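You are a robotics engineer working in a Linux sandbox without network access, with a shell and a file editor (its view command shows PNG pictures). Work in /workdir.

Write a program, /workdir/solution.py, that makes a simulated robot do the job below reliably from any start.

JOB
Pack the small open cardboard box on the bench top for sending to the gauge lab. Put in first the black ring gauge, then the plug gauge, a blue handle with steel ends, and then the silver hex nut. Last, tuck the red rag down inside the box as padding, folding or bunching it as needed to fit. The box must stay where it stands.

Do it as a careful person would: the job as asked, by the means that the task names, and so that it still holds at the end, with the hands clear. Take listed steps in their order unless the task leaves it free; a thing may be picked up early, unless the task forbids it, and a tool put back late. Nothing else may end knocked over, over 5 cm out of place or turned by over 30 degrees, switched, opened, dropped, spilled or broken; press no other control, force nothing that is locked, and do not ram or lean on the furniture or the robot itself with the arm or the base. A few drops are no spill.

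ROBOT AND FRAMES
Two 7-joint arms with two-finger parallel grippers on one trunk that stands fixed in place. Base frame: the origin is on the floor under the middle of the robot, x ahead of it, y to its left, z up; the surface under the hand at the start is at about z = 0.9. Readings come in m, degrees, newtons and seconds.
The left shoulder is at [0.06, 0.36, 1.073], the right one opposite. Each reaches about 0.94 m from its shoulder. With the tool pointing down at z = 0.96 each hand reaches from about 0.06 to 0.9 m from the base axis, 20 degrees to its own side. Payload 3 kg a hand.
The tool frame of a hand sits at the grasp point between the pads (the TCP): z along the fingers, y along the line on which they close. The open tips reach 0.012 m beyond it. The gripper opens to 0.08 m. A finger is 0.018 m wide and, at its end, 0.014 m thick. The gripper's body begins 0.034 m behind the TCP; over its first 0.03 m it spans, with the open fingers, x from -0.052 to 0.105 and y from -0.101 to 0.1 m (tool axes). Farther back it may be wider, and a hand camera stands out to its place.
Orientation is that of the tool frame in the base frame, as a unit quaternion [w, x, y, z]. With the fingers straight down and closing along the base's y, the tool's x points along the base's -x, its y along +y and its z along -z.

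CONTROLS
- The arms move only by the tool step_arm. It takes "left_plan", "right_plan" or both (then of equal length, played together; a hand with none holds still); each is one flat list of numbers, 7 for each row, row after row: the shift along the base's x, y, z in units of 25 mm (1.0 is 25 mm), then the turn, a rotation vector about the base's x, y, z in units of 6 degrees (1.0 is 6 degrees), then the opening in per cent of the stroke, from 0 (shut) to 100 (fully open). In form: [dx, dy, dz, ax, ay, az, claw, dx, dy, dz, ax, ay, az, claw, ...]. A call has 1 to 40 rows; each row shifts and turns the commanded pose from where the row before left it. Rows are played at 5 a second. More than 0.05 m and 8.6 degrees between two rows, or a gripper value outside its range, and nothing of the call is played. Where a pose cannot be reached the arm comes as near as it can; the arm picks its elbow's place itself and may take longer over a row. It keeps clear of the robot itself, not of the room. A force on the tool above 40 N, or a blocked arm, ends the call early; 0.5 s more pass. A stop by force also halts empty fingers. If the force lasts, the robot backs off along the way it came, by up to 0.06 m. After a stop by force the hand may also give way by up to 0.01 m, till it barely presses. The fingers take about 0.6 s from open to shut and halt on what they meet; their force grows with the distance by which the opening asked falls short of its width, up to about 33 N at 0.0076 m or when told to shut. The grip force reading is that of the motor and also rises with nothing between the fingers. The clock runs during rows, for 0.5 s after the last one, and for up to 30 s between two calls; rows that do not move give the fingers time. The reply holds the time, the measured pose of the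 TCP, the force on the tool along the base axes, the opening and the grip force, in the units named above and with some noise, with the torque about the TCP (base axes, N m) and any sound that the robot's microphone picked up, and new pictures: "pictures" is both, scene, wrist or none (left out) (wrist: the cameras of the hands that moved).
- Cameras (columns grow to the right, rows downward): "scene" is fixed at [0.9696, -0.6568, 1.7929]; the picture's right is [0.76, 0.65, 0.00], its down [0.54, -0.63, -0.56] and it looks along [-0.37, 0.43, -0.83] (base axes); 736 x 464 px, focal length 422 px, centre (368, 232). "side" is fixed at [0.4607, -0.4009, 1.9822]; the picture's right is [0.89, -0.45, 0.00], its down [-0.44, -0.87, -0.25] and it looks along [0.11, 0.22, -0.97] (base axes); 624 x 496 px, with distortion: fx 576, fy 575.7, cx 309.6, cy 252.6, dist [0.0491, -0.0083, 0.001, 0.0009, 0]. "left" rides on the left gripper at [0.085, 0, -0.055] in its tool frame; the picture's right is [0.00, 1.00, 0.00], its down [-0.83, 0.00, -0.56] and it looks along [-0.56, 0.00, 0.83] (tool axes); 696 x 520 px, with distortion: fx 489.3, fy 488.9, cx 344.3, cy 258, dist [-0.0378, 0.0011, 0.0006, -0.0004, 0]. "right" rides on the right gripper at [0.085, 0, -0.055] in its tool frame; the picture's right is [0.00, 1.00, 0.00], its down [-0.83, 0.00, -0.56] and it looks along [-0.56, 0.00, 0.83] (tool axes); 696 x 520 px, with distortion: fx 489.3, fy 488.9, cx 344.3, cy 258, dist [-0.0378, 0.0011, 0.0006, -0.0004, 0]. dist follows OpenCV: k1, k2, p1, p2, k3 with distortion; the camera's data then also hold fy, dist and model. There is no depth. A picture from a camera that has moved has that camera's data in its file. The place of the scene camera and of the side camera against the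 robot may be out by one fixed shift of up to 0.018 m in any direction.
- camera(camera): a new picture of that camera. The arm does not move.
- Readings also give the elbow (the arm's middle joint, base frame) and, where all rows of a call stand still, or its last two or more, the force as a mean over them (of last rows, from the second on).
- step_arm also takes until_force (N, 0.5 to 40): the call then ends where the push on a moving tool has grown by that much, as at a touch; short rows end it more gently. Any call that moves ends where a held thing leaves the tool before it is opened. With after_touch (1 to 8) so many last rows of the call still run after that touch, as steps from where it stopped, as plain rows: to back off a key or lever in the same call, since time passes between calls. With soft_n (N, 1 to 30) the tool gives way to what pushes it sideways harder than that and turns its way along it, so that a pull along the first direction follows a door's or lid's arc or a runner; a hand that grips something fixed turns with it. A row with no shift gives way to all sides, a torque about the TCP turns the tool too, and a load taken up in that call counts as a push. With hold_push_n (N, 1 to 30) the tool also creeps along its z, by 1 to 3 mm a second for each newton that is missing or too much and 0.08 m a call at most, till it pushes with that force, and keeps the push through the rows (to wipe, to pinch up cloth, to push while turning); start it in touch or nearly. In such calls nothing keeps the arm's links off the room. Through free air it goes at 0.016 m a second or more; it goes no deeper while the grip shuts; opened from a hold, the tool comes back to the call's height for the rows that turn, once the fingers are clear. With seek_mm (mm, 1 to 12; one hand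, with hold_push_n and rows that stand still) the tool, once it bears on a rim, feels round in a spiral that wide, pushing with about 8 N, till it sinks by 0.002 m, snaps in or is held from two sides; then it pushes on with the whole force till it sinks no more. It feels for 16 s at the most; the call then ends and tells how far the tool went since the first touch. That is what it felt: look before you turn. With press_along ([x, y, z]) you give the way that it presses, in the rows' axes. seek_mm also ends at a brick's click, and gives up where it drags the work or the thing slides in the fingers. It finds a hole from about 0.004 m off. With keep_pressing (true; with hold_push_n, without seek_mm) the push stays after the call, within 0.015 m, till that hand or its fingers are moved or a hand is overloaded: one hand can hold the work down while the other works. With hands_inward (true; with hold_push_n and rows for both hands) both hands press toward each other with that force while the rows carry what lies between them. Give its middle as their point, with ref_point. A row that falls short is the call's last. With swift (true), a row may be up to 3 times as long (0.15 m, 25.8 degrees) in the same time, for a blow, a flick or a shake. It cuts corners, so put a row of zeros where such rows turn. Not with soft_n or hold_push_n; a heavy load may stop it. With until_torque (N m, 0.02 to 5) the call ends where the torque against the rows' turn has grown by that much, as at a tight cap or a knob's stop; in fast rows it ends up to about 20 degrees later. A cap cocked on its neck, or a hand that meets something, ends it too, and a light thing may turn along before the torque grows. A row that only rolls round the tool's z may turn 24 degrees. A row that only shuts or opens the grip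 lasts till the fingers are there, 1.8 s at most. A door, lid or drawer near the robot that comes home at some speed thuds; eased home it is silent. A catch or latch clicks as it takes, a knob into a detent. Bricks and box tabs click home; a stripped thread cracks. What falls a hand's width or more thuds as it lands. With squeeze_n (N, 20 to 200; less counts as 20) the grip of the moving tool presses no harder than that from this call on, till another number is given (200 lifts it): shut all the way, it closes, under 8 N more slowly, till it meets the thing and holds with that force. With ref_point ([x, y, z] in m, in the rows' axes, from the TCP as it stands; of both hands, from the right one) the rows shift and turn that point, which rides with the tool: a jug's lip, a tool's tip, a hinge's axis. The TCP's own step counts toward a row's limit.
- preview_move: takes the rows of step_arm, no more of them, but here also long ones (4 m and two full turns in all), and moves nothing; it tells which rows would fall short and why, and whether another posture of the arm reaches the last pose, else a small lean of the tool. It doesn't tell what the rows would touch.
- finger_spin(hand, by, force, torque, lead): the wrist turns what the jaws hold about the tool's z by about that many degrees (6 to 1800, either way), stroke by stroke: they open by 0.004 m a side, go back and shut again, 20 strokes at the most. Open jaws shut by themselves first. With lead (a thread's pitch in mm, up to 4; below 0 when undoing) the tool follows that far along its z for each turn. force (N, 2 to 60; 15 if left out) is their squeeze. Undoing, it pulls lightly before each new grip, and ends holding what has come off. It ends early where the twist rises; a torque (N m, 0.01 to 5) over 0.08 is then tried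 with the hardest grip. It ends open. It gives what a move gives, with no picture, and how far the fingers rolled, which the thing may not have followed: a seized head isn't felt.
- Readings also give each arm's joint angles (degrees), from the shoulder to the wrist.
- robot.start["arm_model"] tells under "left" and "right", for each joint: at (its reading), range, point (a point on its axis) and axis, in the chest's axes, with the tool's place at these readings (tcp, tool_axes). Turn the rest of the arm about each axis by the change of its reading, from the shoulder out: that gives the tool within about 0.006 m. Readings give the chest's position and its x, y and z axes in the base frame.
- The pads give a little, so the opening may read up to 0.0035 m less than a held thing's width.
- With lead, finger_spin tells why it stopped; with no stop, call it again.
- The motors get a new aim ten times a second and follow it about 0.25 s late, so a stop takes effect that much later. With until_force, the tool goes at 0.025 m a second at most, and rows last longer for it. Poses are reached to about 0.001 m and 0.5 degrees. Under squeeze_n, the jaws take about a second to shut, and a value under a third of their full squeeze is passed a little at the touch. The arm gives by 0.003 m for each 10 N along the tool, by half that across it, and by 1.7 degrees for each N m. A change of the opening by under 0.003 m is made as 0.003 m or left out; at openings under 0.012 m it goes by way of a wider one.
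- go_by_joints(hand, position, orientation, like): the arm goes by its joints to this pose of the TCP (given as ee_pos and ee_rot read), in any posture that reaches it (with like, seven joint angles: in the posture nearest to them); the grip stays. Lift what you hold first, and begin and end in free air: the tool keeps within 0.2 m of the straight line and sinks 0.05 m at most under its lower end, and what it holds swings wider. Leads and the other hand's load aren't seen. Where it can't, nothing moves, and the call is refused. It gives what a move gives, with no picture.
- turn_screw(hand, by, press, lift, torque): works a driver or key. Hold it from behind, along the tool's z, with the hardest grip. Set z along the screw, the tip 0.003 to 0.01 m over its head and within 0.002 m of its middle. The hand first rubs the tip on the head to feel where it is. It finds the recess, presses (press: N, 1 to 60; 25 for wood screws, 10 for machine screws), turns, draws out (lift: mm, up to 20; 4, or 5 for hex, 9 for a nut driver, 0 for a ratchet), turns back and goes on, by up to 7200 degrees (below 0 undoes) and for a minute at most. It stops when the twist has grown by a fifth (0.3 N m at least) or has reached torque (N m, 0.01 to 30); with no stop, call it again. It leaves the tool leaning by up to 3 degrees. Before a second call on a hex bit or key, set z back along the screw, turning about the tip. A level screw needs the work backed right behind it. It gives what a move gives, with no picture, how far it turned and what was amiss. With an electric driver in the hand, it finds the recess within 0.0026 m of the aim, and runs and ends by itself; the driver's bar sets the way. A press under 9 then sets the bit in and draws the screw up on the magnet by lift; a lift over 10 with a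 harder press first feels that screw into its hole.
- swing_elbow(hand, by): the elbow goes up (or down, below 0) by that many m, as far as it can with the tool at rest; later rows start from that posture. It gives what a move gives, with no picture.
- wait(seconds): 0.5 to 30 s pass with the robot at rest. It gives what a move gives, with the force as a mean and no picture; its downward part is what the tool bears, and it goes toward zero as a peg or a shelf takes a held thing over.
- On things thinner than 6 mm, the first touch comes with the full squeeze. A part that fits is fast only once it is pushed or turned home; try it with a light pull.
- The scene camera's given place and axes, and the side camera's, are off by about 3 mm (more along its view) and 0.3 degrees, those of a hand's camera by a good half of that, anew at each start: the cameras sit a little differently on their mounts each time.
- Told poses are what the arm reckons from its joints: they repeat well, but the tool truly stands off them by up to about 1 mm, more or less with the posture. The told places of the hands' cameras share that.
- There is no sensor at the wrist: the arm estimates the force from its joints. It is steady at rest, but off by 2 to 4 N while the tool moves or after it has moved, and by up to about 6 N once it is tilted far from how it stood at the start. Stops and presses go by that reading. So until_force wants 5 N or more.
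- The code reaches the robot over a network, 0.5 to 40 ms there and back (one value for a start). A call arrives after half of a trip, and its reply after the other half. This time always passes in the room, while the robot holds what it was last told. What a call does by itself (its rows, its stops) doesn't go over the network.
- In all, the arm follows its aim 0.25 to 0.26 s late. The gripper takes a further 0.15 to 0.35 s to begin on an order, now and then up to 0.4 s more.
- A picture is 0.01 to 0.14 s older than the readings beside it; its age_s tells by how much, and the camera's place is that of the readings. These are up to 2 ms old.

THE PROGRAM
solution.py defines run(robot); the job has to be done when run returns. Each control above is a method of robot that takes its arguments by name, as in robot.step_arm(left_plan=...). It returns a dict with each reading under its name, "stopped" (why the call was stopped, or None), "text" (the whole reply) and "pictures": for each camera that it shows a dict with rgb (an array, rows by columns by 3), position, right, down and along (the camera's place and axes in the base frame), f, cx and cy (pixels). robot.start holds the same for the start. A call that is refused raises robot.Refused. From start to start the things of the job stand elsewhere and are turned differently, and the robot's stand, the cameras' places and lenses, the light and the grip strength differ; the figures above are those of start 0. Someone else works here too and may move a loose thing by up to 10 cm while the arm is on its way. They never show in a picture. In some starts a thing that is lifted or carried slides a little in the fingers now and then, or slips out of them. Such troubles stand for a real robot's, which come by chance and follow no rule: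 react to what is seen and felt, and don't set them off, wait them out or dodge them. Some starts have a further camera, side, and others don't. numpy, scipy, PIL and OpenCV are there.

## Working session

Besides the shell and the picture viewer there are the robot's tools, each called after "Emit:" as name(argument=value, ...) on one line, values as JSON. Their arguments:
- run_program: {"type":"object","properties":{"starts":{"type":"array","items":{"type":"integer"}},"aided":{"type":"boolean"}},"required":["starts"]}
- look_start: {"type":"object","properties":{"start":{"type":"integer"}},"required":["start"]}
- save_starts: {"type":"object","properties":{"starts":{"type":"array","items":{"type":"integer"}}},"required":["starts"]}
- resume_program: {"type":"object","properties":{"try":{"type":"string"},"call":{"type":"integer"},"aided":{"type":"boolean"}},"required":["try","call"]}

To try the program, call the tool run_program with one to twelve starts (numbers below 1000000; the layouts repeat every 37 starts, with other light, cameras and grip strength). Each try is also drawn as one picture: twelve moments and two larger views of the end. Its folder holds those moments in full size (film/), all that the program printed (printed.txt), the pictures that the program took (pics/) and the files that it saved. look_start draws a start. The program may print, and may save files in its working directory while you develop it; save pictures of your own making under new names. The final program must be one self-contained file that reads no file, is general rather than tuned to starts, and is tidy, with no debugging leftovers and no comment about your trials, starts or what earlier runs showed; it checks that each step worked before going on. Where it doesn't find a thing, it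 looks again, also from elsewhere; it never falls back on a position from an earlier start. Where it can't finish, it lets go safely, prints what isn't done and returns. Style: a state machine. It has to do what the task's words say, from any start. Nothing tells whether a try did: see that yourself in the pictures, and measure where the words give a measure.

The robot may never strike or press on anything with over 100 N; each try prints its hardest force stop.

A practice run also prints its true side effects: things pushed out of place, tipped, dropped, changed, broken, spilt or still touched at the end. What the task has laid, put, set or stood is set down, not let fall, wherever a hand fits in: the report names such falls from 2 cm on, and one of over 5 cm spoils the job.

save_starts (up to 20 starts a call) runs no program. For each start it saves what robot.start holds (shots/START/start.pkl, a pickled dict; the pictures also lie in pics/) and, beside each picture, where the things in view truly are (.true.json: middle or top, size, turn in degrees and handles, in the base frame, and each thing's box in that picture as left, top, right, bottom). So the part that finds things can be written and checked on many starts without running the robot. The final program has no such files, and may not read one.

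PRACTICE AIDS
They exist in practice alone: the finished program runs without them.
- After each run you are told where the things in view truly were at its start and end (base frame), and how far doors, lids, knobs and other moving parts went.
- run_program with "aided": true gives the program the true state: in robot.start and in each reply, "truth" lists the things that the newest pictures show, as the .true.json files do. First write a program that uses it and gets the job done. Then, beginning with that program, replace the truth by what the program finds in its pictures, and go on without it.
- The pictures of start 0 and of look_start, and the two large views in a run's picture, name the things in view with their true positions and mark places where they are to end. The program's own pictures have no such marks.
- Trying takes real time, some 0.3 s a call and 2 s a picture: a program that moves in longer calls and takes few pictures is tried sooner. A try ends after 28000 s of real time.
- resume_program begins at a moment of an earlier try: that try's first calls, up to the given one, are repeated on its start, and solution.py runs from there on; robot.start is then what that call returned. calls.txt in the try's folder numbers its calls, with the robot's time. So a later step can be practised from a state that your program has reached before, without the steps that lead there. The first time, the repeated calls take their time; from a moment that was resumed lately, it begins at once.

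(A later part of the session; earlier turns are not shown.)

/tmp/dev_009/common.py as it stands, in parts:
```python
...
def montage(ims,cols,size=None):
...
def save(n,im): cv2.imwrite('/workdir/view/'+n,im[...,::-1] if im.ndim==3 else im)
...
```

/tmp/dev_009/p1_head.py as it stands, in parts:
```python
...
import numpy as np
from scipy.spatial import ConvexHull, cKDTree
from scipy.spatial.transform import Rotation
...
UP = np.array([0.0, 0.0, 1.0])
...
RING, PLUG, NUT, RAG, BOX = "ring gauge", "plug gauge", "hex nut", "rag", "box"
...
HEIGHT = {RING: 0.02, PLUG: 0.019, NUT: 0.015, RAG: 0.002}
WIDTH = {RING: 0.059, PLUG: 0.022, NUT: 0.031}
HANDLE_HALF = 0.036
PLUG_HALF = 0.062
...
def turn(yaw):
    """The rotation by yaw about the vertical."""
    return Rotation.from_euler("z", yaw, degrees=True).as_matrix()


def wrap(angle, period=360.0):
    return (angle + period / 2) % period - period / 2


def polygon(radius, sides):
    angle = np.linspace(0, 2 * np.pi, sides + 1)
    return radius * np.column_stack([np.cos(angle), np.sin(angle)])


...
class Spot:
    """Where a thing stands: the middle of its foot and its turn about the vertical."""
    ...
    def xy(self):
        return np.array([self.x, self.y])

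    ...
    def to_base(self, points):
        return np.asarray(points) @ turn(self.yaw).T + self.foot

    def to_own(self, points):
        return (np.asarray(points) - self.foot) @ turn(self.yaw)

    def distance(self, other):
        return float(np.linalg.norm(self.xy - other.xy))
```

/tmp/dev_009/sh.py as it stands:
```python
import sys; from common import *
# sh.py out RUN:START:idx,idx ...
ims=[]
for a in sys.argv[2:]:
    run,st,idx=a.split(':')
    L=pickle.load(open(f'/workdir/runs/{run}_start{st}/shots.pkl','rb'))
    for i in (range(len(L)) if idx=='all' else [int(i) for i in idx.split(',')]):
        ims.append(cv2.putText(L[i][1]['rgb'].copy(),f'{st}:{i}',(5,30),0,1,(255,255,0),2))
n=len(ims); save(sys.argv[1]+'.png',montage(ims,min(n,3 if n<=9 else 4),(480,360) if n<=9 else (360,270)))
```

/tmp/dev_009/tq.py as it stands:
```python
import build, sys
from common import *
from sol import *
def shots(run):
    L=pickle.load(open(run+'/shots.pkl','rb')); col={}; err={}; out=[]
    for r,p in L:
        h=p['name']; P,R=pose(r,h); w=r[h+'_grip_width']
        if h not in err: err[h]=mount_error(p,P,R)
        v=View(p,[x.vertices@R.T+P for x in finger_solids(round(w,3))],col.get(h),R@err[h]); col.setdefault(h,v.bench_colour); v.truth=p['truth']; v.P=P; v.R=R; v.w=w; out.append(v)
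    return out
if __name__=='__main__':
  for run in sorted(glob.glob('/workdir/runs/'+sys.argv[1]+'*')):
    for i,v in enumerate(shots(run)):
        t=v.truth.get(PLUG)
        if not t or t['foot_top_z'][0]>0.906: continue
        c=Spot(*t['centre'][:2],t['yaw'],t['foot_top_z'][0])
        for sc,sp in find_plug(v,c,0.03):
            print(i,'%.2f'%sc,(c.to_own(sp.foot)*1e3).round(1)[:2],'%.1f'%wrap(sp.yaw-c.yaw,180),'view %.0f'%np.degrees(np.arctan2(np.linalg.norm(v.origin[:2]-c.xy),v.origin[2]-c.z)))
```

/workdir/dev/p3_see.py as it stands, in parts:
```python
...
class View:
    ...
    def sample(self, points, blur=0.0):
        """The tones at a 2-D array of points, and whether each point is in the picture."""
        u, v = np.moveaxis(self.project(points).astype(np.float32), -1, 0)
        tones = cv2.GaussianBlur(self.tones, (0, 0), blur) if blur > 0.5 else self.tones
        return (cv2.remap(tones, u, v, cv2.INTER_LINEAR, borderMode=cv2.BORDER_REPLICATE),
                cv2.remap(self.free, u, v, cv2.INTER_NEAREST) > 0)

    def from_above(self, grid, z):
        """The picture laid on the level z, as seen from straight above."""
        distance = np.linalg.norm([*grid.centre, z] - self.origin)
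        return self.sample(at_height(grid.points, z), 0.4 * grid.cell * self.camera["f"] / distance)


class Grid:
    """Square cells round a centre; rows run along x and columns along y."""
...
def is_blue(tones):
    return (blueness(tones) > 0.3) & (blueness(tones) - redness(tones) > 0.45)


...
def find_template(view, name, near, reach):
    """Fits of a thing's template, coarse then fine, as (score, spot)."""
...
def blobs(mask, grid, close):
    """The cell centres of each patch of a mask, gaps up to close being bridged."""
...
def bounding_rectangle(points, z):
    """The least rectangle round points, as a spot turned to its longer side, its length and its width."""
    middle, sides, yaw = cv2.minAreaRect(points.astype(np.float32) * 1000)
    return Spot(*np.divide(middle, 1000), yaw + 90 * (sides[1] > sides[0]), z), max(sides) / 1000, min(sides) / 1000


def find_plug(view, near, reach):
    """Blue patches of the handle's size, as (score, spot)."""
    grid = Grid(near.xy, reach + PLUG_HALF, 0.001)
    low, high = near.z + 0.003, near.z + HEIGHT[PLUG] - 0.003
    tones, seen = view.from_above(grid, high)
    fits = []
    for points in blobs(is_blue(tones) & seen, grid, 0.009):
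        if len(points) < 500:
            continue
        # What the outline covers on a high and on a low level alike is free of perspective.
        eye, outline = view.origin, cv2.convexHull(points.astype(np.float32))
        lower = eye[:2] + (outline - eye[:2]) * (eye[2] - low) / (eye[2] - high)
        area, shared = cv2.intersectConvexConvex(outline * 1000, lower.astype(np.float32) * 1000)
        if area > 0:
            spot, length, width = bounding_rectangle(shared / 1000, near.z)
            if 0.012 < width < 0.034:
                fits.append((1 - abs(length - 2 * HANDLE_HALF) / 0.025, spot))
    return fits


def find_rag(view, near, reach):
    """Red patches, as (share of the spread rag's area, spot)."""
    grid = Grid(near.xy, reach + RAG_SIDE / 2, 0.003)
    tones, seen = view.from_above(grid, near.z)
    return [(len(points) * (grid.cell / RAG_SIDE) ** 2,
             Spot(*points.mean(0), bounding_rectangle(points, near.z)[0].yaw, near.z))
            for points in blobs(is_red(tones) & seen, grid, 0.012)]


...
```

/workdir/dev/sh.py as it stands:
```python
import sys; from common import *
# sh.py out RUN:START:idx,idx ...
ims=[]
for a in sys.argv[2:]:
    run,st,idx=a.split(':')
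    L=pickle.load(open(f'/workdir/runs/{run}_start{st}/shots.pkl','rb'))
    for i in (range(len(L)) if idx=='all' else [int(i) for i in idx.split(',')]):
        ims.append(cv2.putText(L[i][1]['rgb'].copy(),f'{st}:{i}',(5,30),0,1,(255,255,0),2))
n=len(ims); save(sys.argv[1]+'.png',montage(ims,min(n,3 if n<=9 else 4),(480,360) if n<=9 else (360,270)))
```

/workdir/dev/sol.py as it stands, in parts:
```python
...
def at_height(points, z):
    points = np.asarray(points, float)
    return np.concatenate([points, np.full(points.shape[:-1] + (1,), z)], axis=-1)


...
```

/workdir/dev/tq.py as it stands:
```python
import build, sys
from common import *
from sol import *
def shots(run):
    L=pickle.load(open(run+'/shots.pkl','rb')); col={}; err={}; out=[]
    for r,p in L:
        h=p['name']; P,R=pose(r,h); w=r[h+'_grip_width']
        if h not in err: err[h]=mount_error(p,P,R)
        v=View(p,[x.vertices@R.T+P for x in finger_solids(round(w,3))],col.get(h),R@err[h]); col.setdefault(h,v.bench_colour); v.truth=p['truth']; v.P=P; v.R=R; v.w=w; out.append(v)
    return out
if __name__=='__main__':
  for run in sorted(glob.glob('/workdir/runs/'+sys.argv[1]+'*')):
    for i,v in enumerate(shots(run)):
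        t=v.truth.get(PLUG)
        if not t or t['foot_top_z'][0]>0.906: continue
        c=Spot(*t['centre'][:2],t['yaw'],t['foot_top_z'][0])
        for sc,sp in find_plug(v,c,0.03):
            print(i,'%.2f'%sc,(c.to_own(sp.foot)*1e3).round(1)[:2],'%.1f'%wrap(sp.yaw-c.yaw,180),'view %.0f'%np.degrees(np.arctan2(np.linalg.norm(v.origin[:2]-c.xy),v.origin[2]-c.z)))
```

Emit:
run_program(starts=[2,6,8,16], aided=true)

```text
start 2: the program ran to its end; ended at 337 s after 131 calls; force stops 0; side effects: none; picture: runs/010_start2/film.png
truly, at the start (base frame, m): ring gauge middle [0.681, 0.078, 0.91], turned -86.0 degrees; shipping box middle [0.778, -0.514, 0.935], turned 86.0 degrees; plug gauge middle [0.904, -0.048, 0.91], turned -81.0 degrees; hex nut middle [0.825, 0.017, 0.907], turned 49.0 degrees; shop rag middle [0.733, -0.202, 0.901], its own corners [[0.62, -0.113, 0.901], [0.642, -0.309, 0.901], [0.839, -0.288, 0.901], [0.817, -0.092, 0.901]], 100% lying open; shaft middle [0.682, 0.266, 0.915], turned -91.0 degrees; shaft middle [0.678, 0.323, 0.915], turned -90.0 degrees; parts tray middle [0.68, 0.35, 0.912], turned -90.0 degrees; shaft middle [0.679, 0.377, 0.915], turned -90.0 degrees
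truly, at the end (base frame, m): ring gauge middle [0.753, -0.554, 0.914], turned -171.0 degrees; shipping box middle [0.778, -0.512, 0.935], turned 86.0 degrees; plug gauge middle [0.785, -0.461, 0.914], turned -3.0 degrees; hex nut middle [0.813, -0.548, 0.911], turned 177.0 degrees; shop rag middle [0.795, -0.517, 0.925], its own corners [[0.749, -0.419, 0.906], [0.73, -0.596, 0.924], [0.779, -0.61, 0.908], [0.764, -0.44, 0.922]], 50% lying open; shaft middle [0.68, 0.433, 0.915], turned -90.0 degrees; shaft middle [0.679, 0.377, 0.915], turned -90.0 degrees; shaft middle [0.678, 0.323, 0.915], turned -90.0 degrees; parts tray middle [0.68, 0.35, 0.912], turned -90.0 degrees; shaft middle [0.682, 0.266, 0.915], turned -91.0 degrees
truly, parts that move: run-out tester crank turns from 0 (shut) to 360 (open) degrees: 0 at the start, -0.5 to 1.7 on the way, 1.7 at the end; run-out tester front roller turns from 0 (shut) to 360 (open) degrees: 0 at the start, -0.5 to 1.7 on the way, 1.7 at the end; run-out tester rear roller turns from 0 (shut) to 360 (open) degrees: 0 at the start, -0.5 to 1.7 on the way, 1.7 at the end; run-out tester dial plunger slides from 0 (shut) to 6 (open) mm: -0 at the start, -0 to -0 on the way, -0 at the end; wipes drawer slides from 0 (shut) to 368 (open) mm: -0 at the start, -0 to -0 on the way, -0 at the end; crack tester sprung tail contact slides from 0 (shut) to 7 (open) mm: 0 at the start, 0 to 0 on the way, 0 at the end
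[] rag top 0.961 cpu 43

start 6: the program ran to its end; ended at 343 s after 133 calls; force stops 0; side effects: none; picture: runs/010_start6/film.png
truly, at the start (base frame, m): ring gauge middle [0.796, 0.184, 0.91], turned 112.0 degrees; shipping box middle [0.684, -0.453, 0.935], turned 76.0 degrees; plug gauge middle [0.908, 0.04, 0.91], turned 137.0 degrees; hex nut middle [0.638, -0.016, 0.907], turned 55.0 degrees; shop rag middle [0.783, -0.152, 0.901], its own corners [[0.67, -0.063, 0.901], [0.692, -0.259, 0.901], [0.889, -0.238, 0.901], [0.867, -0.042, 0.901]], 100% lying open; shaft middle [0.732, 0.316, 0.915], turned -91.0 degrees; shaft middle [0.728, 0.373, 0.915], turned -90.0 degrees; parts tray middle [0.73, 0.4, 0.912], turned -90.0 degrees; shaft middle [0.729, 0.427, 0.915], turned -90.0 degrees; shaft middle [0.73, 0.483, 0.915], turned -90.0 degrees; run-out tester front roller middle [1.0, 0.18, 0.97], turned to 0.0 degrees (shut 0.0, open 360.0)
truly, at the end (base frame, m): ring gauge middle [0.651, -0.489, 0.914], turned -2.0 degrees; shipping box middle [0.684, -0.453, 0.935], turned 76.0 degrees; plug gauge middle [0.698, -0.406, 0.914], turned -14.0 degrees; hex nut middle [0.711, -0.493, 0.911], turned 165.0 degrees; shop rag middle [0.696, -0.457, 0.921], its own corners [[0.672, -0.353, 0.905], [0.623, -0.529, 0.922], [0.648, -0.546, 0.911], [0.673, -0.366, 0.905]], 55% lying open; shaft middle [0.729, 0.427, 0.915], turned -90.0 degrees; shaft middle [0.73, 0.483, 0.915], turned -90.0 degrees; shaft middle [0.728, 0.373, 0.915], turned -90.0 degrees; parts tray middle [0.73, 0.4, 0.912], turned -90.0 degrees; shaft middle [0.732, 0.316, 0.915], turned -91.0 degrees
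truly, parts that move: run-out tester front roller turns from 0 (shut) to 360 (open) degrees: 0 at the start, 0 to 0 on the way, 0 at the end; run-out tester crank turns from 0 (shut) to 360 (open) degrees: 0 at the start, 0 to 0 on the way, 0 at the end; run-out tester dial plunger slides from 0 (shut) to 6 (open) mm: -0 at the start, -0 to -0 on the way, -0 at the end; run-out tester rear roller turns from 0 (shut) to 360 (open) degrees: 0 at the start, 0 to 0 on the way, 0 at the end; wipes drawer slides from 0 (shut) to 368 (open) mm: -0 at the start, -0 to -0 on the way, -0 at the end; roughness tester trace button slides from 0 (shut) to 5 (open) mm: -0 at the start, -0 to -0 on the way, -0 at the end; crack tester clamp lever turns from 0 (shut) to 60 (open) degrees: 0 at the start, 0 to 0 on the way, 0 at the end; crack tester sprung tail contact slides from 0 (shut) to 7 (open) mm: 0 at the start, 0 to 0 on the way, 0 at the end
['plug gauge: it is no longer where it was'] rag top 0.939 cpu 44

start 8: the program ran to its end; ended at 535 s after 184 calls; force stops 0; side effects: none; picture: runs/010_start8/film.png
truly, at the start (base frame, m): ring gauge middle [0.82, 0.069, 0.91], turned -5.0 degrees; shipping box middle [0.687, -0.49, 0.935], turned -1.0 degrees; plug gauge middle [0.942, -0.197, 0.91], turned -116.0 degrees; hex nut middle [0.64, 0.131, 0.907], turned -58.0 degrees; shop rag middle [0.782, -0.252, 0.901], its own corners [[0.67, -0.163, 0.901], [0.692, -0.359, 0.901], [0.889, -0.338, 0.901], [0.867, -0.142, 0.901]], 100% lying open; shaft middle [0.732, 0.216, 0.915], turned -91.0 degrees
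truly, at the end (base frame, m): ring gauge middle [0.726, -0.512, 0.914], turned -11.0 degrees; shipping box middle [0.687, -0.49, 0.935], turned -1.0 degrees; plug gauge middle [0.635, -0.495, 0.914], turned -89.0 degrees; hex nut middle [0.719, -0.456, 0.911], turned 150.0 degrees; shop rag middle [0.69, -0.474, 0.923], its own corners [[0.78, -0.52, 0.905], [0.608, -0.514, 0.905], [0.607, -0.505, 0.905], [0.778, -0.522, 0.925]], 49% lying open; shaft middle [0.73, 0.383, 0.915], turned -90.0 degrees; shaft middle [0.729, 0.327, 0.915], turned -90.0 degrees; parts tray middle [0.73, 0.3, 0.912], turned -90.0 degrees; shaft middle [0.728, 0.273, 0.915], turned -90.0 degrees
truly, parts that move: run-out tester crank turns from 0 (shut) to 360 (open) degrees: 0 at the start, 0 to 0 on the way, 0 at the end; run-out tester front roller turns from 0 (shut) to 360 (open) degrees: 0 at the start, 0 to 0 on the way, 0 at the end; run-out tester dial plunger slides from 0 (shut) to 6 (open) mm: -0 at the start, -0 to -0 on the way, -0 at the end; run-out tester rear roller turns from 0 (shut) to 360 (open) degrees: 0 at the start, 0 to 0 on the way, 0 at the end; wipes drawer slides from 0 (shut) to 368 (open) mm: -0 at the start, -0 to -0 on the way, -0 at the end; roughness tester trace button slides from 0 (shut) to 5 (open) mm: -0 at the start, -0 to -0 on the way, -0 at the end; roughness tester power switch turns from 0 (shut) to 70 (open) degrees: 0 at the start, 0 to 0 on the way, 0 at the end; crack tester power switch turns from 0 (shut) to 70 (open) degrees: -0 at the start, -0 to -0 on the way, -0 at the end
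['ring gauge: not seen on the bench: box', 'ring gauge: it is no longer where it was', 'ring gauge: the right hand was stopped on its way', 'plug gauge: it is no longer where it was', 'plug gauge: it is no longer where it was'] rag top 0.954 cpu 120

start 16: the program ran to its end; ended at 294 s after 112 calls; force stops 0; side effects: none; picture: runs/010_start16/film.png
truly, at the start (base frame, m): ring gauge middle [0.903, -0.037, 0.91], turned 17.0 degrees; shipping box middle [0.674, -0.459, 0.935], turned 146.0 degrees; plug gauge middle [0.852, 0.127, 0.91], turned -56.0 degrees; hex nut middle [0.596, -0.069, 0.907], turned 148.0 degrees; shop rag middle [0.733, -0.202, 0.901], its own corners [[0.62, -0.113, 0.901], [0.642, -0.309, 0.901], [0.839, -0.288, 0.901], [0.817, -0.092, 0.901]], 100% lying open
truly, at the end (base frame, m): ring gauge middle [0.627, -0.452, 0.914], turned 8.0 degrees; shipping box middle [0.674, -0.459, 0.935], turned 146.0 degrees; plug gauge middle [0.711, -0.491, 0.914], turned -126.0 degrees; hex nut middle [0.662, -0.401, 0.911], turned 111.0 degrees; shop rag middle [0.678, -0.458, 0.929], its own corners [[0.677, -0.54, 0.921], [0.645, -0.422, 0.928], [0.644, -0.427, 0.925], [0.68, -0.543, 0.921]], 43% lying open; shaft middle [0.68, 0.433, 0.915], turned -90.0 degrees; shaft middle [0.679, 0.377, 0.915], turned -90.0 degrees; shaft middle [0.678, 0.323, 0.915], turned -90.0 degrees; parts tray middle [0.68, 0.35, 0.912], turned -90.0 degrees; shaft middle [0.682, 0.266, 0.915], turned -91.0 degrees
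truly, parts that move: run-out tester crank turns from 0 (shut) to 360 (open) degrees: 0 at the start, 0 to 0 on the way, 0 at the end; run-out tester front roller turns from 0 (shut) to 360 (open) degrees: 0 at the start, 0 to 0 on the way, 0 at the end; run-out tester dial plunger slides from 0 (shut) to 6 (open) mm: -0 at the start, -0 to -0 on the way, -0 at the end; run-out tester rear roller turns from 0 (shut) to 360 (open) degrees: 0 at the start, 0 to 0 on the way, 0 at the end; wipes drawer slides from 0 (shut) to 368 (open) mm: -0 at the start, -0 to -0 on the way, -0 at the end; roughness tester trace button slides from 0 (shut) to 5 (open) mm: -0 at the start, -0 to -0 on the way, -0 at the end; roughness tester power switch turns from 0 (shut) to 70 (open) degrees: 0 at the start, 0 to 0 on the way, 0 at the end
[] rag top 0.96 cpu 45
```

```bash
cd /workdir/runs; grep -n -A32 "APPROACH \['plug" 010_start2/log.txt | head -48 | cut -c1-175; grep -h "TRUTH box\|rag change\|on rim\|box not" 010*/log.txt | cut -c1-120 | paste -sd' '; grep -h -B5 "no longer" 010*/log.txt | grep -v "until_force\|pic" | cut -c1-150; grep "see box" 010_start8/log.txt | head -3
```

```text
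61:APPROACH ['plug gauge'] cpu 27
62-      plan_grasp right [0.908, -0.066, 0.924, 54.462, -7.0, 35.0] op 0.08 skew 45.0 c188 gap6.2
63-    32 98.6 r 24  [0.8705, -0.1021, 0.9972] F [-0.1, -1.4, 0.4] w 0.0799 q [2, 50, 21, 69, 4, 33, -48] el -0.05 
64-    33 pic 10
65-      see plug gauge 0.89 [ 0.907 -0.035] 98 err [ 2.5 13.1] -0.6 tilt 0
66-GRASP ['plug gauge'] cpu 27
67:APPROACH ['plug gauge'] cpu 28
68-DRAG ['plug gauge'] cpu 28
69-      plan_drag left [0.9, -0.01, 0.934, -195.0, 0.0, -50.0] op 0.0 skew 0.0 c122 gap3.1
70-      plan_drag right [0.907, -0.059, 0.934, 195.0, 0.0, -50.0] op 0.0 skew 0.0 c69 gap8.6
71-    34 108.2 r 40  [0.8252, -0.082, 0.9914] F [-0.3, -1.2, -0.2] w 0.0 q [4, 42, 14, 86, -67, 6, -120] el -0.05 
72-    35 108.9 r 1  [0.8396, -0.0768, 0.991] F [-0.9, -2.2, -0.2] w 0.0 q [4, 45, 16, 82, -65, 8, -124] el -0.06 
73-    36 pic 11
74-      see plug gauge 0.97 [ 0.904 -0.043] 100 err [-0.3  4.7] 0.8 tilt 0
75-    37 112.8 r 17 {'until_force': 7.0} [0.9065, -0.0599, 0.9427] F [0.8, -1.9, -0.9] w 0.0 q [5, 65, 23, 57, -57, 15, -140] el -0.05 
76-    38 114.0 r 3 {'until_force': 7.0} [0.9066, -0.0587, 0.9339] F [-0.2, -2.2, 4.4] w 0.0 q [5, 66, 22, 56, -58, 14, -139] el -0.05 
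77-    39 117.7 r 16 {'hold_push_n': 10, 'press_along': [0, 0, -1]} [0.8535, -0.0794, 0.9149] F [10.9, 3.5, 11.0] w 0.0 q [10, 54, 6, 74, -70, 2, -114] el -0.04 
78-    40 119.0 r 4  [0.8248, -0.0872, 0.929] F [1.4, -0.7, -0.8] w 0.0 q [13, 47, 1, 83, -75, -1, -106] el -0.03 
79-SEARCH ['plug gauge'] cpu 28
80-    41 127.5 r 40  [0.7681, -0.093, 1.107] F [-1.1, -2.1, 0.3] w 0.0799 q [23, 33, -4, 68, 2, 68, -1] el 0.01 
81-    42 128.5 r 2  [0.7994, -0.0829, 1.1059] F [-0.8, -0.9, 2.5] w 0.0799 q [22, 44, -3, 51, 2, 75, -1] el 0.00 
82-      TRUTH plug gauge [0.904, -0.048, 0.91] -> [0.916, -0.042, 0.91] -52.0 60  
83-    43 pic 12
84-      see plug gauge 0.94 [ 0.915 -0.038] 128 err [-0.5  4.2] 0.2 tilt 60
85:APPROACH ['plug gauge'] cpu 29
86-DRAG ['plug gauge'] cpu 29
87-      plan_drag left [0.899, -0.018, 0.934, -195.0, 0.0, -45.0] op 0.0 skew 0.0 c121 gap3.4
88-      plan_drag right [0.896, -0.019, 0.933, 180.0, 0.0, -55.0] op 0.0 skew 0.0 c110 gap3.8
89-    44 138.0 r 40  [0.684, -0.0807, 0.9912] F [-0.9, -2.2, 1.0] w 0.0 q [30, 19, -6, 114, -94, 21, -66] el 0.01 
90-    45 140.3 r 9  [0.8219, -0.0191, 0.9843] F [-0.9, -2.8, 0.6] w 0.0 q [24, 44, -1, 79, -77, 19, -89] el -0.00 
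91-    46 pic 13
92-      see plug gauge 0.94 [ 0.915 -0.04 ] 128 err [-1.  2.] 0.3 tilt 60
93-    47 144.2 r 17 {'until_force': 7.0} [0.8967, -0.0197, 0.9431] F [-1.7, -1.6, 0.8] w 0.0 q [19, 64, 6, 52, -66, 22, -107] el -0.01 
94-    48 145.5 r 3 {'until_force': 7.0} [0.8961, -0.0185, 0.9339] F [-0.7, -1.5, 0.9] w 0.0 q [19, 65, 5, 52, -67, 22, -106] el -0.01 stopped in row 3 (right hand): the force
95-    49 149.2 r 15 {'hold_push_n': 10, 'press_along': [0, 0, -1]} [0.8412, -0.0392, 0.9165] F [4.8, 0.6, 9.3] w 0.0 q [24, 52, -5, 73, -80, 14, -85] el 0.00 
96-    50 150.5 r 4  [0.8123, -0.0392, 0.9309] F [-0.3, -1.6, 0.9] w 0.0 q [27, 46, -8, 81, -86, 14, -76] el 0.01 
97-SEARCH ['plug gauge'] cpu 30
98-    51 153.7 r 13  [0.8534, -0.0637, 1.1244] F [-0.4, -2.7, 0.9] w 0.0799 q [-1, 44, 35, 64, -33, 44, -166] el -0.06 
99-      TRUTH plug gauge [0.916, -0.042, 0.91] -> [0.912, -0.045, 0.91] -53.0 120  
100-    52 pic 14
101-      see plug gauge 0.96 [ 0.91  -0.043] 126 err [-2.5  2.5] -0.6 tilt 120
102:APPROACH ['plug gauge'] cpu 30
103-      plan_grasp right [0.909, -0.044, 0.923, 171.384, -7.0, -50.0] op 0.06 skew 45.0 c182 gap2.8
104-    53 157.7 r 10  [0.8398, -0.0401, 0.9801] F [0.7, -0.5, 0.8] w 0.0598 q [22, 46, 0, 77, -64, 21, -92] el -0.00 
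105-    54 pic 15
106-      see plug gauge 0.97 [ 0.909 -0.042] 127 err [-2.8  3. ] -0.1 tilt 120
107-GRASP ['plug gauge'] cpu 31
108-      plan_grasp right [0.909, -0.044, 0.923, 171.87, -7.0, -50.0] op 0.06 skew 45.0 c189 gap2.3
rag change 0.011984917856180985 box not shown on rim 0 on rim 0 on rim 0       TRUTH box [0.778, -0.514, 0.935] -> [0.778, -0.512, 0.935] 86.0 0   rag change 0.013328002132480341 box not shown on rim 0 on rim 0 on rim 0 rag change 0.010813733441470668 box not shown on rim 0 on rim 0 on rim 0 rag change 0.01128543903110377 box not shown on rim 0 on rim 0 on rim 0
    50 139.5 l 1  [0.8476, 0.0767, 0.9927] F [-1.4, -1.2, 2.6] w 0.0602 q [2, 46, 24, 78, -20, 24, -179] el 0.06 
      TRUTH plug gauge [0.908, 0.04, 0.91] -> [0.886, 0.113, 0.91] 137.0 0  
      miss plug gauge
plug gauge: it is no longer where it was
--
    42 200.0 r 1  [0.7813, 0.0537, 0.9992] F [2.5, -1.0, -0.6] w 0.08 q [4, 54, 42, 67, -49, 50, -148] el -0.07 
      TRUTH ring gauge [0.82, 0.069, 0.91] -> [0.887, 0.139, 0.91] -5.0 0  
      miss ring gauge
ring gauge: it is no longer where it was
--
      plan_grasp right [0.936, -0.211, 0.918, 28.435, 0.0, 30.0] op 0.08 skew 35.0 c113 gap10.0
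    97 318.4 r 1  [0.8966, -0.2331, 0.9965] F [1.2, -0.9, 1.9] w 0.08 q [-4, 49, 17, 68, -1, 36, -23] el -0.04 
      see plug gauge 0.85 [ 0.953 -0.185] 64 err [10.9 11.9] 0.1 tilt 0
plug gauge: it is no longer where it was
--
      plan_grasp right [0.936, -0.21, 0.918, 28.435, 0.0, 30.0] op 0.08 skew 35.0 c116 gap10.0
    108 347.5 r 1  [0.8963, -0.2312, 0.9947] F [1.9, -1.4, 1.2] w 0.08 q [-4, 49, 17, 68, -2, 36, -23] el -0.04 
      see plug gauge 0.82 [ 0.953 -0.184] 63 err [11.2 12.7] -0.6 tilt 0
plug gauge: it is no longer where it was
      see box 0.44 [ 0.683 -0.491] 178 err [-3.6 -0.8] -0.6 tilt 0
      see box 0.55 [ 0.684 -0.491] 178 err [-2.8 -0.8] -0.6 tilt 0
      see box 0.48 [ 0.684 -0.491] 178 err [-2.8 -0.6] -0.6 tilt 0
```

```bash
cd /workdir/dev
grep -B1 "0.953 -0.185" ../runs/010_start8/log.txt | head -1; grep -B1 "box not shown" ../runs/010_start[28]/log.txt | grep pic; python sh.py a 010:2:10,11,15 010:8:2,$(grep -B1 "0.953 -0.185" ../runs/010_start8/log.txt | head -1 | awk '{print $3}'),$(grep -B1 "box not shown" ../runs/010_start8/log.txt | head -1 | awk '{print $3}')
```

```text
    99 pic 31
../runs/010_start2/log.txt-    120 pic 29
../runs/010_start8/log.txt-    171 pic 48
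```

View /workdir/view/a.png

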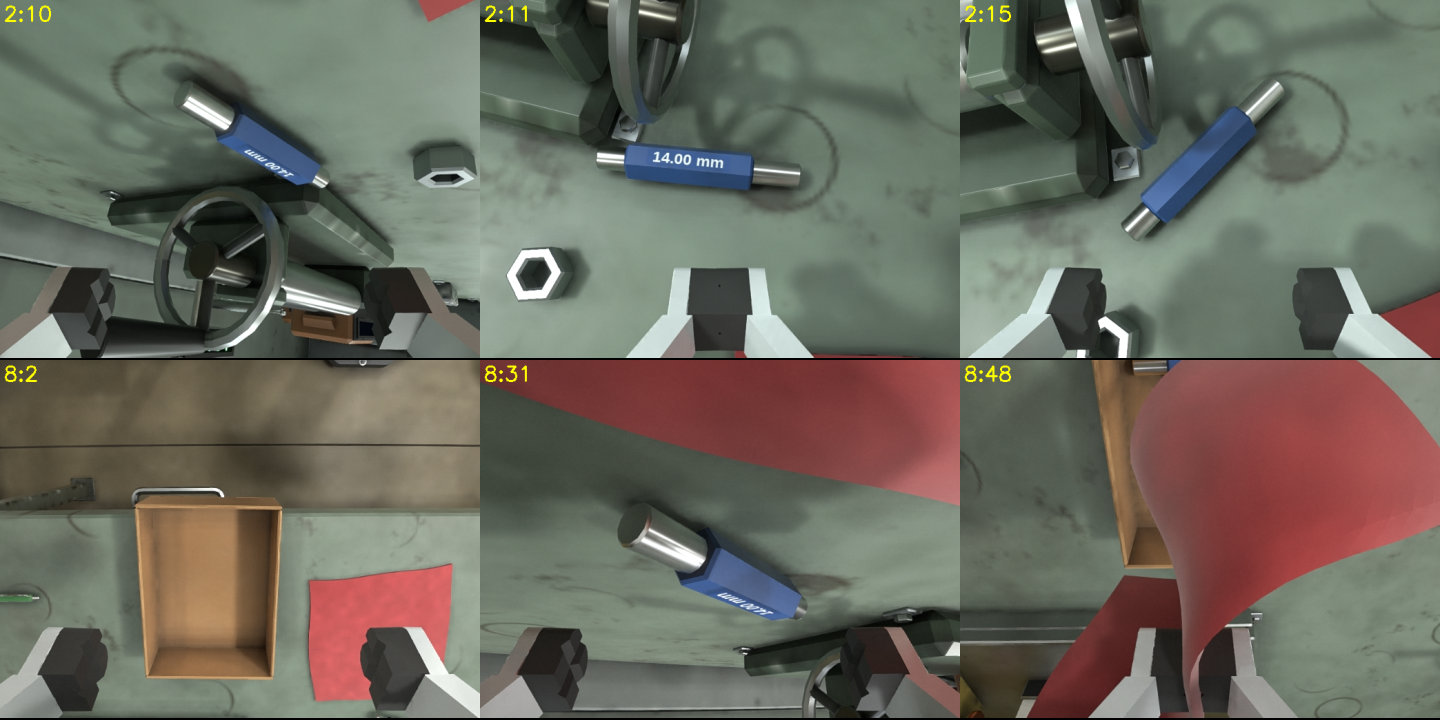

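```bash
cd /workdir/dev; python - <<'E'
s=open('p3_see.py').read()
a=s.index('def find_plug'); b=s.index('def find_rag')
s=s[:a]+'''def handle_outline(eye, spot, level):
    """The corners of the handle's upper faces that face the eye, cast from it onto a level."""
    side = (spot.to_own(eye) - UP * HEIGHT[PLUG] / 2) * [0, 1, 1]
    section = [(-0.0055, 0.019), (0.0055, 0.019)]
    section += [(sign * 0.011, 0.0095) for sign in (-1, 1) if side @ [0, sign * 0.87, 0.5] > 0.01]
    points = spot.to_base([(x, y, z) for x in (-HANDLE_HALF, HANDLE_HALF) for y, z in section])
    return eye[:2] + (points[:, :2] - eye[:2]) * (eye[2] - level) / (eye[2] - points[:, 2:])


def find_plug(view, near, reach):
    """Blue patches with the handle's outline, as (score, spot)."""
    grid, level = Grid(near.xy, reach + PLUG_HALF, 0.001), near.z + 0.014
    tones, seen = view.from_above(grid, level)
    fits = []
    for points in blobs(is_blue(tones) & seen, grid, 0.009):
        guess, length, width = bounding_rectangle(points, near.z)
        if 0.05 < length < 0.13 and 0.01 < width < 0.06:
            directions = turn(guess.yaw)[:2, :2] @ polygon(1, 16)[1:].T
            extents = (points @ directions).max(0)

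            def misfit(guess):
                return (handle_outline(view.origin, Spot(*guess, near.z), level) @ directions).max(0) - extents

            fit = least_squares(misfit, [guess.x, guess.y, guess.yaw], x_scale=[0.001, 0.001, 1])
            fits.append((1 - np.abs(fit.fun).mean() / 0.008, Spot(*fit.x, near.z)))
    return fits


'''+s[b:]
open('p3_see.py','w').write(s)
s=open('p1_head.py').read()
s=s.replace("from scipy.spatial import ConvexHull","from scipy.optimize import least_squares\nfrom scipy.spatial import ConvexHull")
open('p1_head.py','w').write(s)
s=open('tq.py').read()
s=s[:s.index("if __name__")]+'''if __name__=='__main__':
  E=[]
  for run in sorted(glob.glob('/workdir/runs/'+sys.argv[1]+'*/shots.pkl')):
    run=run[:-10]
    for i,v in enumerate(shots(run)):
        t=v.truth.get(PLUG)
        if not t or t['foot_top_z'][0]>0.906 or t['centre'][2]>0.916: continue
        c=Spot(*t['centre'][:2],t['yaw'],t['foot_top_z'][0])
        for sc,sp in find_plug(v,c,0.03):
            e=(c.to_own(sp.foot)*1e3)[:2]; va=np.degrees(np.arctan2(np.linalg.norm(v.origin[:2]-c.xy),v.origin[2]-c.z)); dy=wrap(sp.yaw-c.yaw,180)
            E.append([sc,*e,dy,va])
            if sc<0.75 or abs(e[0]+4.5)>2.5 or abs(e[1])>2 or abs(dy)>2: print(run[-11:],i,'%.2f'%sc,e.round(1),'%.1f'%dy,'view %.0f'%va)
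  E=np.array(E); print(len(E),np.median(E,0).round(2),E.std(0).round(2))
'''
open('tq.py','w').write(s)
E
python tq.py '0[01][06-9]'
```

```text
/006_start0 0 0.80 [-4.4 -2.5] -1.3 view 42
/006_start0 11 0.60 [-4.2 -0.6] -0.2 view 44
/006_start0 12 0.55 [-4.7 -1.4] -0.7 view 48
/006_start0 13 0.67 [-1.8  0.3] -0.4 view 58
/006_start0 14 0.65 [-4.1  0.2] -0.5 view 25
/006_start0 15 0.62 [-2.2  0.4] -0.5 view 37
/006_start0 17 0.61 [-4.5 -1.7] 0.5 view 10
/006_start0 20 0.42 [-6.3 -4. ] -3.5 view 39
/006_start0 21 0.61 [-4.5 -1.7] 0.2 view 11
/007_start1 0 0.75 [-7.2 -1.2] -1.5 view 43
/007_start1 5 0.83 [-7.6 -1.8] 0.0 view 48
/007_start1 11 0.74 [-7.5 -1.2] -2.0 view 43
/007_start1 15 0.86 [-6.  -2.1] -0.8 view 43
/007_start1 16 0.84 [-7.7 -2. ] 0.5 view 48
/007_start1 23 0.73 [-7.4 -0.6] -1.2 view 37
/007_start1 27 0.84 [-8.4 -1.6] 0.4 view 48
/007_start1 33 0.76 [-7.4 -0.7] -1.0 view 43
/007_start1 37 0.89 [-7.4 -1.5] -0.8 view 44
/007_start1 38 0.86 [-8.7 -1.7] 0.3 view 48
/007_start1 44 0.70 [-7.6 -1.2] -0.9 view 43
/007_start1 45 0.77 [-7.4 -0.3] -1.0 view 37
/007_start1 48 0.88 [-7.   1.3] -0.0 view 43
/007_start1 49 0.86 [-7.9  3.1] -0.3 view 48
/007_start1 55 0.68 [-7.7 -0.8] -1.8 view 43
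/007_start1 56 0.77 [-7.5 -0.1] -0.9 view 37
/007_start1 59 0.88 [-7.9  2. ] -0.2 view 44
/007_start1 60 0.86 [-8.2  3.4] -0.3 view 48
/007_start1 66 0.73 [-8.  -0.7] -1.7 view 43
/007_start1 67 0.78 [-7.1 -0.3] -1.1 view 37
/007_start1 70 0.90 [-8.2  2.4] -1.2 view 43
/007_start1 71 0.86 [-7.9  3.6] -0.3 view 48
/007_start1 77 0.71 [-8.6 -0.7] -1.3 view 43
/007_start1 78 0.78 [-7.1 -0.3] -1.2 view 37
/007_start1 81 0.87 [-7.8  1.8] 0.1 view 43
/007_start1 82 0.84 [-8.1  2.8] 0.3 view 48
/007_start1 88 0.70 [-7.5 -1.1] -1.0 view 43
/007_start1 89 0.74 [-7.6 -0.4] -1.5 view 37
/007_start1 92 0.89 [-8.   1.7] -0.1 view 44
/007_start1 93 0.86 [-7.8  3.3] -0.0 view 48
/007_start2 0 0.58 [-6.3 -3.6] -6.5 view 47
/007_start2 11 0.54 [-5.1 -3.9] 4.4 view 49
/007_start2 13 0.50 [-5.6 -2.8] 4.1 view 49
/007_start2 15 0.59 [-5.7 -3. ] 3.4 view 49
/007_start2 17 0.64 [-4.9 -2.7] 4.2 view 49
/007_start2 19 0.51 [-5.4 -3.7] 4.6 view 49
/007_start2 21 0.57 [-5.8 -3. ] 2.9 view 49
/007_start2 23 0.61 [-4.7 -3.2] 4.9 view 49
/007_start2 25 0.57 [-5.  -3.1] 5.0 view 49
/007_start3 0 0.73 [-2.5  0.5] -0.2 view 36
/007_start3 1 0.74 [-3.4  0.8] 0.0 view 27
/007_start3 3 0.37 [-7.4 -6.3] -8.5 view 46
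/007_start3 4 0.75 [-4. -1.] 0.0 view 30
/007_start3 5 0.74 [-4.9 -1.8] 0.0 view 39
/007_start3 7 0.71 [-3.2  1.9] -0.6 view 31
/007_start3 15 0.73 [-3.5  0.7] -0.4 view 40
/007_start3 17 0.61 [-4.3  0.4] 0.2 view 29
/007_start3 20 0.56 [-5.6  0.2] 0.1 view 39
/007_start3 21 0.61 [-4.   0.8] 0.2 view 28
/007_start4 5 0.73 [-1.1  2. ] 0.4 view 40
/007_start4 7 0.72 [-4.  0.] -0.1 view 38
/008_start1 0 0.73 [-7.4 -1.3] -1.6 view 43
/008_start1 1 0.74 [-6.6 -1. ] -1.3 view 37
/008_start1 4 0.87 [-5.8 -2.4] -0.9 view 43
/008_start1 5 0.82 [-7.8 -2.6] 0.5 view 48
/008_start1 25 0.41 [-7.4 -3.9] -5.8 view 39
/008_start1 26 0.74 [-5.4  0.3] 0.3 view 33
/008_start2 0 0.58 [-6.3 -3.6] -6.5 view 47
/008_start4 11 0.54 [-5.8 -2.3] -9.1 view 69
/008_start4 12 0.91 [-1.4 -0.5] 0.4 view 33
/008_start4 13 0.89 [-1.8 -0.4] 0.1 view 28
/008_start4 14 0.94 [-0.5 -0.2] 0.0 view 39
/008_start4 16 0.81 [-4.7 -3.3] -0.8 view 33
/008_start4 22 0.73 [ 1.2 -1.4] -1.0 view 41
/008_start4 23 0.81 [-4.6 -3.5] 0.1 view 33
/008_start4 24 -0.22 [ 6.3 -3.2] 1.2 view 39
/008_start5 1 0.81 [-4.2 -2. ] -0.1 view 35
/008_start5 3 0.06 [-14.6   2.7] 5.1 view 39
/008_start5 7 0.78 [-2.4 -3.1] 0.8 view 42
/008_start5 13 0.82 [-4.3 -2.9] 1.7 view 53
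/008_start5 22 0.88 [-7.2  0.4] 0.3 view 27
/008_start5 23 0.93 [-8.7  0.1] 0.5 view 37
/008_start5 25 0.83 [-4.8  3.4] 0.4 view 33
/008_start5 30 0.65 [-10.8   0.5] -1.0 view 40
/008_start5 31 0.83 [-4.5  2.8] 0.4 view 33
010_start16 1 0.81 [-3.9 -2.3] 0.6 view 43
010_start16 3 0.71 [-7.5 -0.5] 3.0 view 45
010_start16 14 0.66 [-3.4  0.3] -0.3 view 27
010_start16 15 0.72 [-3.  -0.2] -0.3 view 37
010_start16 17 0.70 [-4.2 -0.7] -0.0 view 19
010_start16 21 0.67 [-4.4 -0.5] 0.2 view 18
/010_start2 0 0.58 [-6.3 -3.6] -6.5 view 47
/010_start2 12 0.90 [-3.   5.1] 1.2 view 41
/010_start2 13 0.90 [-1.5  2.7] 0.3 view 26
/010_start2 15 0.88 [-3.4  2. ] -0.0 view 19
/010_start2 18 0.96 [-0.6  0. ] -0.2 view 39
/010_start2 20 0.72 [-1.6  0.9] 0.5 view 26
/010_start2 25 0.70 [-10.1   0.8] -0.0 view 40
/010_start2 26 0.72 [-1.6  1. ] 0.5 view 26
/010_start6 4 0.74 [-3.6 -0.2] -0.0 view 42
/010_start6 6 -0.53 [14.5 -4.4] 3.2 view 59
/010_start6 17 0.17 [5.5 0.4] -0.0 view 47
/010_start6 20 0.68 [-2.9 -0.7] 1.6 view 59
/010_start6 21 0.73 [-5.6  0.5] -0.1 view 31
/010_start6 22 0.70 [-5.9  0.2] -0.2 view 41
/010_start6 24 0.69 [-5.2  0.6] -0.4 view 15
/010_start6 27 0.54 [-6.7 -0.8] -1.3 view 41
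/010_start6 28 0.67 [-5.4  0.4] -0.2 view 15
/010_start8 1 0.81 [-2.  -5.5] 0.3 view 46
/010_start8 4 0.80 [-6.5 -6.3] 4.0 view 52
/010_start8 12 0.82 [-2.3 -4.5] 0.2 view 46
/010_start8 15 0.84 [-7.  -6.2] 3.7 view 52
/010_start8 30 0.85 [-1.7 -0.3] -0.5 view 57
/010_start8 33 0.86 [-1.1 -0.3] -0.6 view 58
/010_start8 37 0.77 [-1.4 -0.7] -0.9 view 67
/010_start8 41 0.74 [-4.9 -1.1] -1.0 view 3
/010_start8 44 0.63 [-6.   1.3] -1.0 view 42
/010_start8 45 0.74 [-4.9 -1. ] -1.0 view 3
198 [ 0.78 -4.9  -0.23 -0.16 39.31] [ 0.17  2.72  1.82  1.8  13.69]
```

```bash
cd /workdir/dev; cat > t2.py <<'E'
from tq import *
ims=[]
for run,i in (('010_start8',41),('010_start6',24),('010_start2',11),('010_start2',15),('006_start0',17),('008_start1',5)):
    v=shots('../runs/'+run)[i]; t=v.truth[PLUG]; c=Spot(*t['centre'][:2],t['yaw'],t['foot_top_z'][0])
    P=np.stack(np.meshgrid(np.arange(-.07,.07,.0002),np.arange(-.022,.022,.0002)),-1)
    tones,seen=v.sample(c.to_base(at_height(P,0.014)))
    im=np.clip(np.exp(tones)*110,0,255).astype(np.uint8); m=is_blue(tones).astype(np.uint8)
    cv2.drawContours(im,cv2.findContours(m,cv2.RETR_EXTERNAL,cv2.CHAIN_APPROX_NONE)[0],-1,(255,255,0),1)
    for x in range(0,700,50):
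        for y in range(10,220,50): cv2.circle(im,(x,y),2,(255,0,0),-1)
    ims.append(im); print(t)
save('a.png',montage(ims,2))
E
python t2.py | head -2
```

```text
{'name': 'plug gauge', 'centre': [0.635, -0.495, 0.914], 'size': [0.114, 0.022, 0.019], 'yaw': -89.0, 'tilt': 0, 'foot_top_z': [0.904, 0.923]}
{'name': 'plug gauge', 'centre': [0.698, -0.406, 0.914], 'size': [0.114, 0.022, 0.019], 'yaw': -14.0, 'tilt': 0, 'foot_top_z': [0.904, 0.923]}
```

View /workdir/view/a.png

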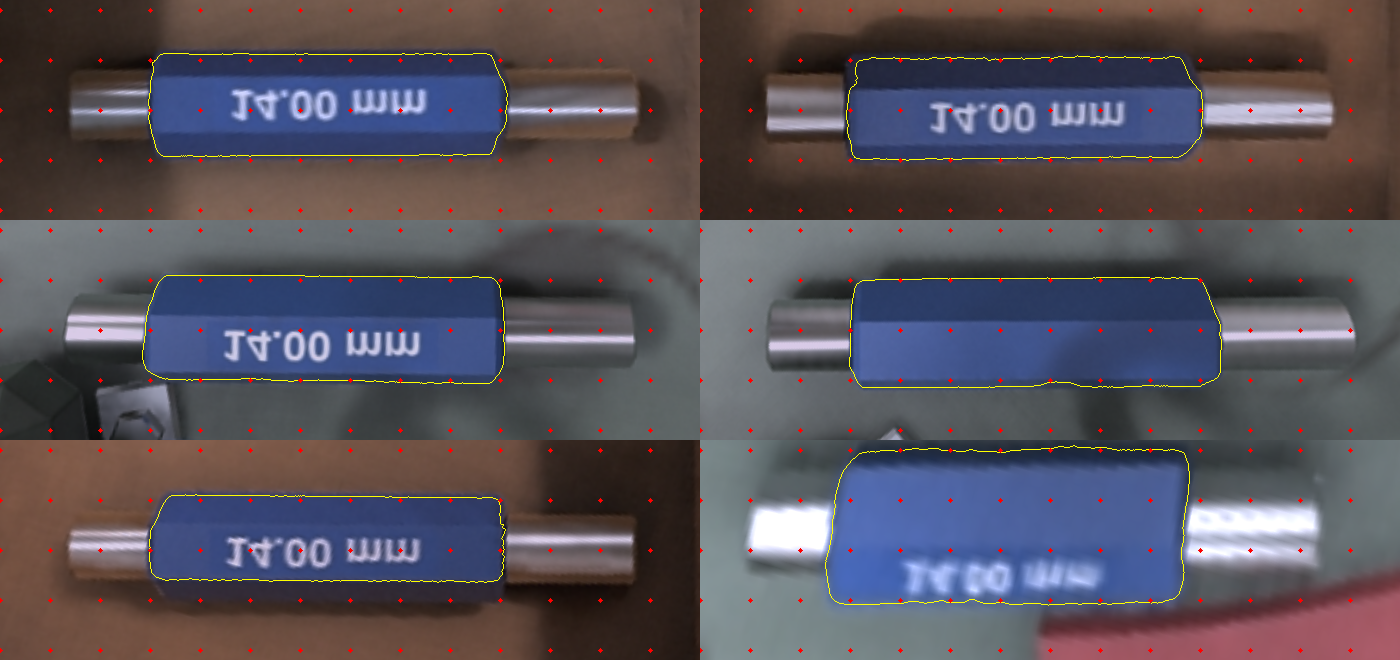

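```bash
cd /workdir/dev; sed -i 's/^HANDLE_HALF = 0.036/HANDLE_HALF = 0.035/' p1_head.py; python - <<'E'
s=open('p3_see.py').read()
s=s.replace("[(-0.0055, 0.019), (0.0055, 0.019)]","[(-0.005, 0.0185), (0.005, 0.0185)]").replace("(sign * 0.011, 0.0095)","(sign * 0.01, 0.0095)")
s=s.replace("x_scale=[0.001, 0.001, 1])","x_scale=[0.001, 0.001, 1],\n                                loss=\"soft_l1\", f_scale=0.001)").replace("np.abs(fit.fun).mean() / 0.008","np.abs(fit.fun).mean() / 0.007")
open('p3_see.py','w').write(s)
s=open('tq.py').read()
s=s.replace("if sc<0.75 or abs(e[0]+4.5)>2.5 or abs(e[1])>2 or abs(dy)>2:","if '007_start1' not in run and '007_start2' not in run and (abs(e[0]+4.5)>4.5 or abs(e[1])>3.5 or abs(dy)>3 or sc<.55):").replace("'view %.0f'%va","'view %.0f d%.2f'%(va,np.linalg.norm(v.origin-c.foot))")
open('tq.py','w').write(s)
E
python tq.py '0[01][06-9]' & cat > t3.py <<'E'
from tq import *
T=[];F=[]
for run in sorted(glob.glob('/workdir/runs/0[01][06-9]*/shots.pkl')):
    run=run[:-10]; V=shots(run); t=[v.truth[BOX] for v in V if BOX in v.truth][0]; c=Spot(*t['centre'][:2],t['yaw'])
    for i,v in enumerate(V[:5]):
        fits=find_template(v,BOX,Spot(.75,v.P[1]),.3)
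        if i==2: T.append((round(max([s for s,p in fits if p.distance(c)<.01],default=0),2),run[-11:]))
        F+=[(round(s,2),run[-11:],i,p.xy.round(2).tolist()) for s,p in fits if p.distance(c)>.02]
print(sorted(T)); print(sorted(F)[-6:])
E
python t3.py; wait
```

```text
/007_start3 3 0.48 [-6.1 -3.9] -4.1 view 46 d0.54
/008_start2 0 0.72 [-5.6 -5.2] -8.4 view 47 d0.55
/008_start4 11 0.26 [ 0.2 -6.9] -1.3 view 69 d0.14
/008_start4 14 0.86 [ 0.  -0.1] -0.8 view 39 d0.14
/008_start4 22 0.87 [ 1.3 -1.6] -1.1 view 41 d0.22
/008_start4 23 0.93 [-4.7 -3.5] 0.7 view 33 d0.32
/008_start4 24 -0.22 [11.2 -2.5] 0.3 view 39 d0.42
/008_start5 3 0.13 [-14.    0.8] 2.2 view 39 d0.48
/008_start5 23 0.88 [-9.   0.1] 1.2 view 37 d0.13
/008_start5 30 0.78 [-10.6   1.2] -1.0 view 40 d0.21
/010_start2 0 0.72 [-5.6 -5.2] -8.4 view 47 d0.55
/010_start2 12 0.90 [-2.8  5.2] -0.2 view 41 d0.33
/010_start2 25 0.84 [-10.1   1. ] -0.7 view 40 d0.22
/010_start6 6 -0.34 [15.6 -0.4] 5.0 view 59 d0.31
/010_start6 17 0.24 [ 7.1 -0.3] 1.0 view 47 d0.56
/010_start8 1 0.89 [-2.1 -5.4] 0.5 view 46 d0.51
/010_start8 4 0.87 [-6.7 -6.1] 4.3 view 52 d0.58
/010_start8 12 0.90 [-2.4 -4.4] 0.4 view 46 d0.51
/010_start8 15 0.90 [-6.9 -6.2] 4.5 view 52 d0.58
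198 [ 0.9  -4.9  -0.18  0.21 39.31] [ 0.16  2.89  1.78  1.68 13.69]
[(0, '/007_start1'), (np.float64(0.37), '/010_start8'), (np.float64(0.41), '/008_start5'), (np.float64(0.49), '/008_start1'), (np.float64(0.51), '/008_start2'), (np.float64(0.52), '/007_start2'), (np.float64(0.53), '/010_start2'), (np.float64(0.79), '/007_start4'), (np.float64(0.81), '/008_start4'), (np.float64(0.82), '/006_start0'), (np.float64(0.86), '/007_start3'), (np.float64(0.86), '010_start16'), (np.float64(0.88), '/010_start6')]
[(np.float64(0.2), '/007_start3', 0, [0.69, -0.21]), (np.float64(0.2), '/007_start3', 2, [0.7, -0.3]), (np.float64(0.25), '/007_start4', 2, [0.78, -0.47]), (np.float64(0.26), '/008_start4', 2, [0.78, -0.47]), (np.float64(0.28), '/010_start6', 2, [0.7, -0.39]), (np.float64(0.36), '/007_start1', 2, [0.74, -0.55])]
```

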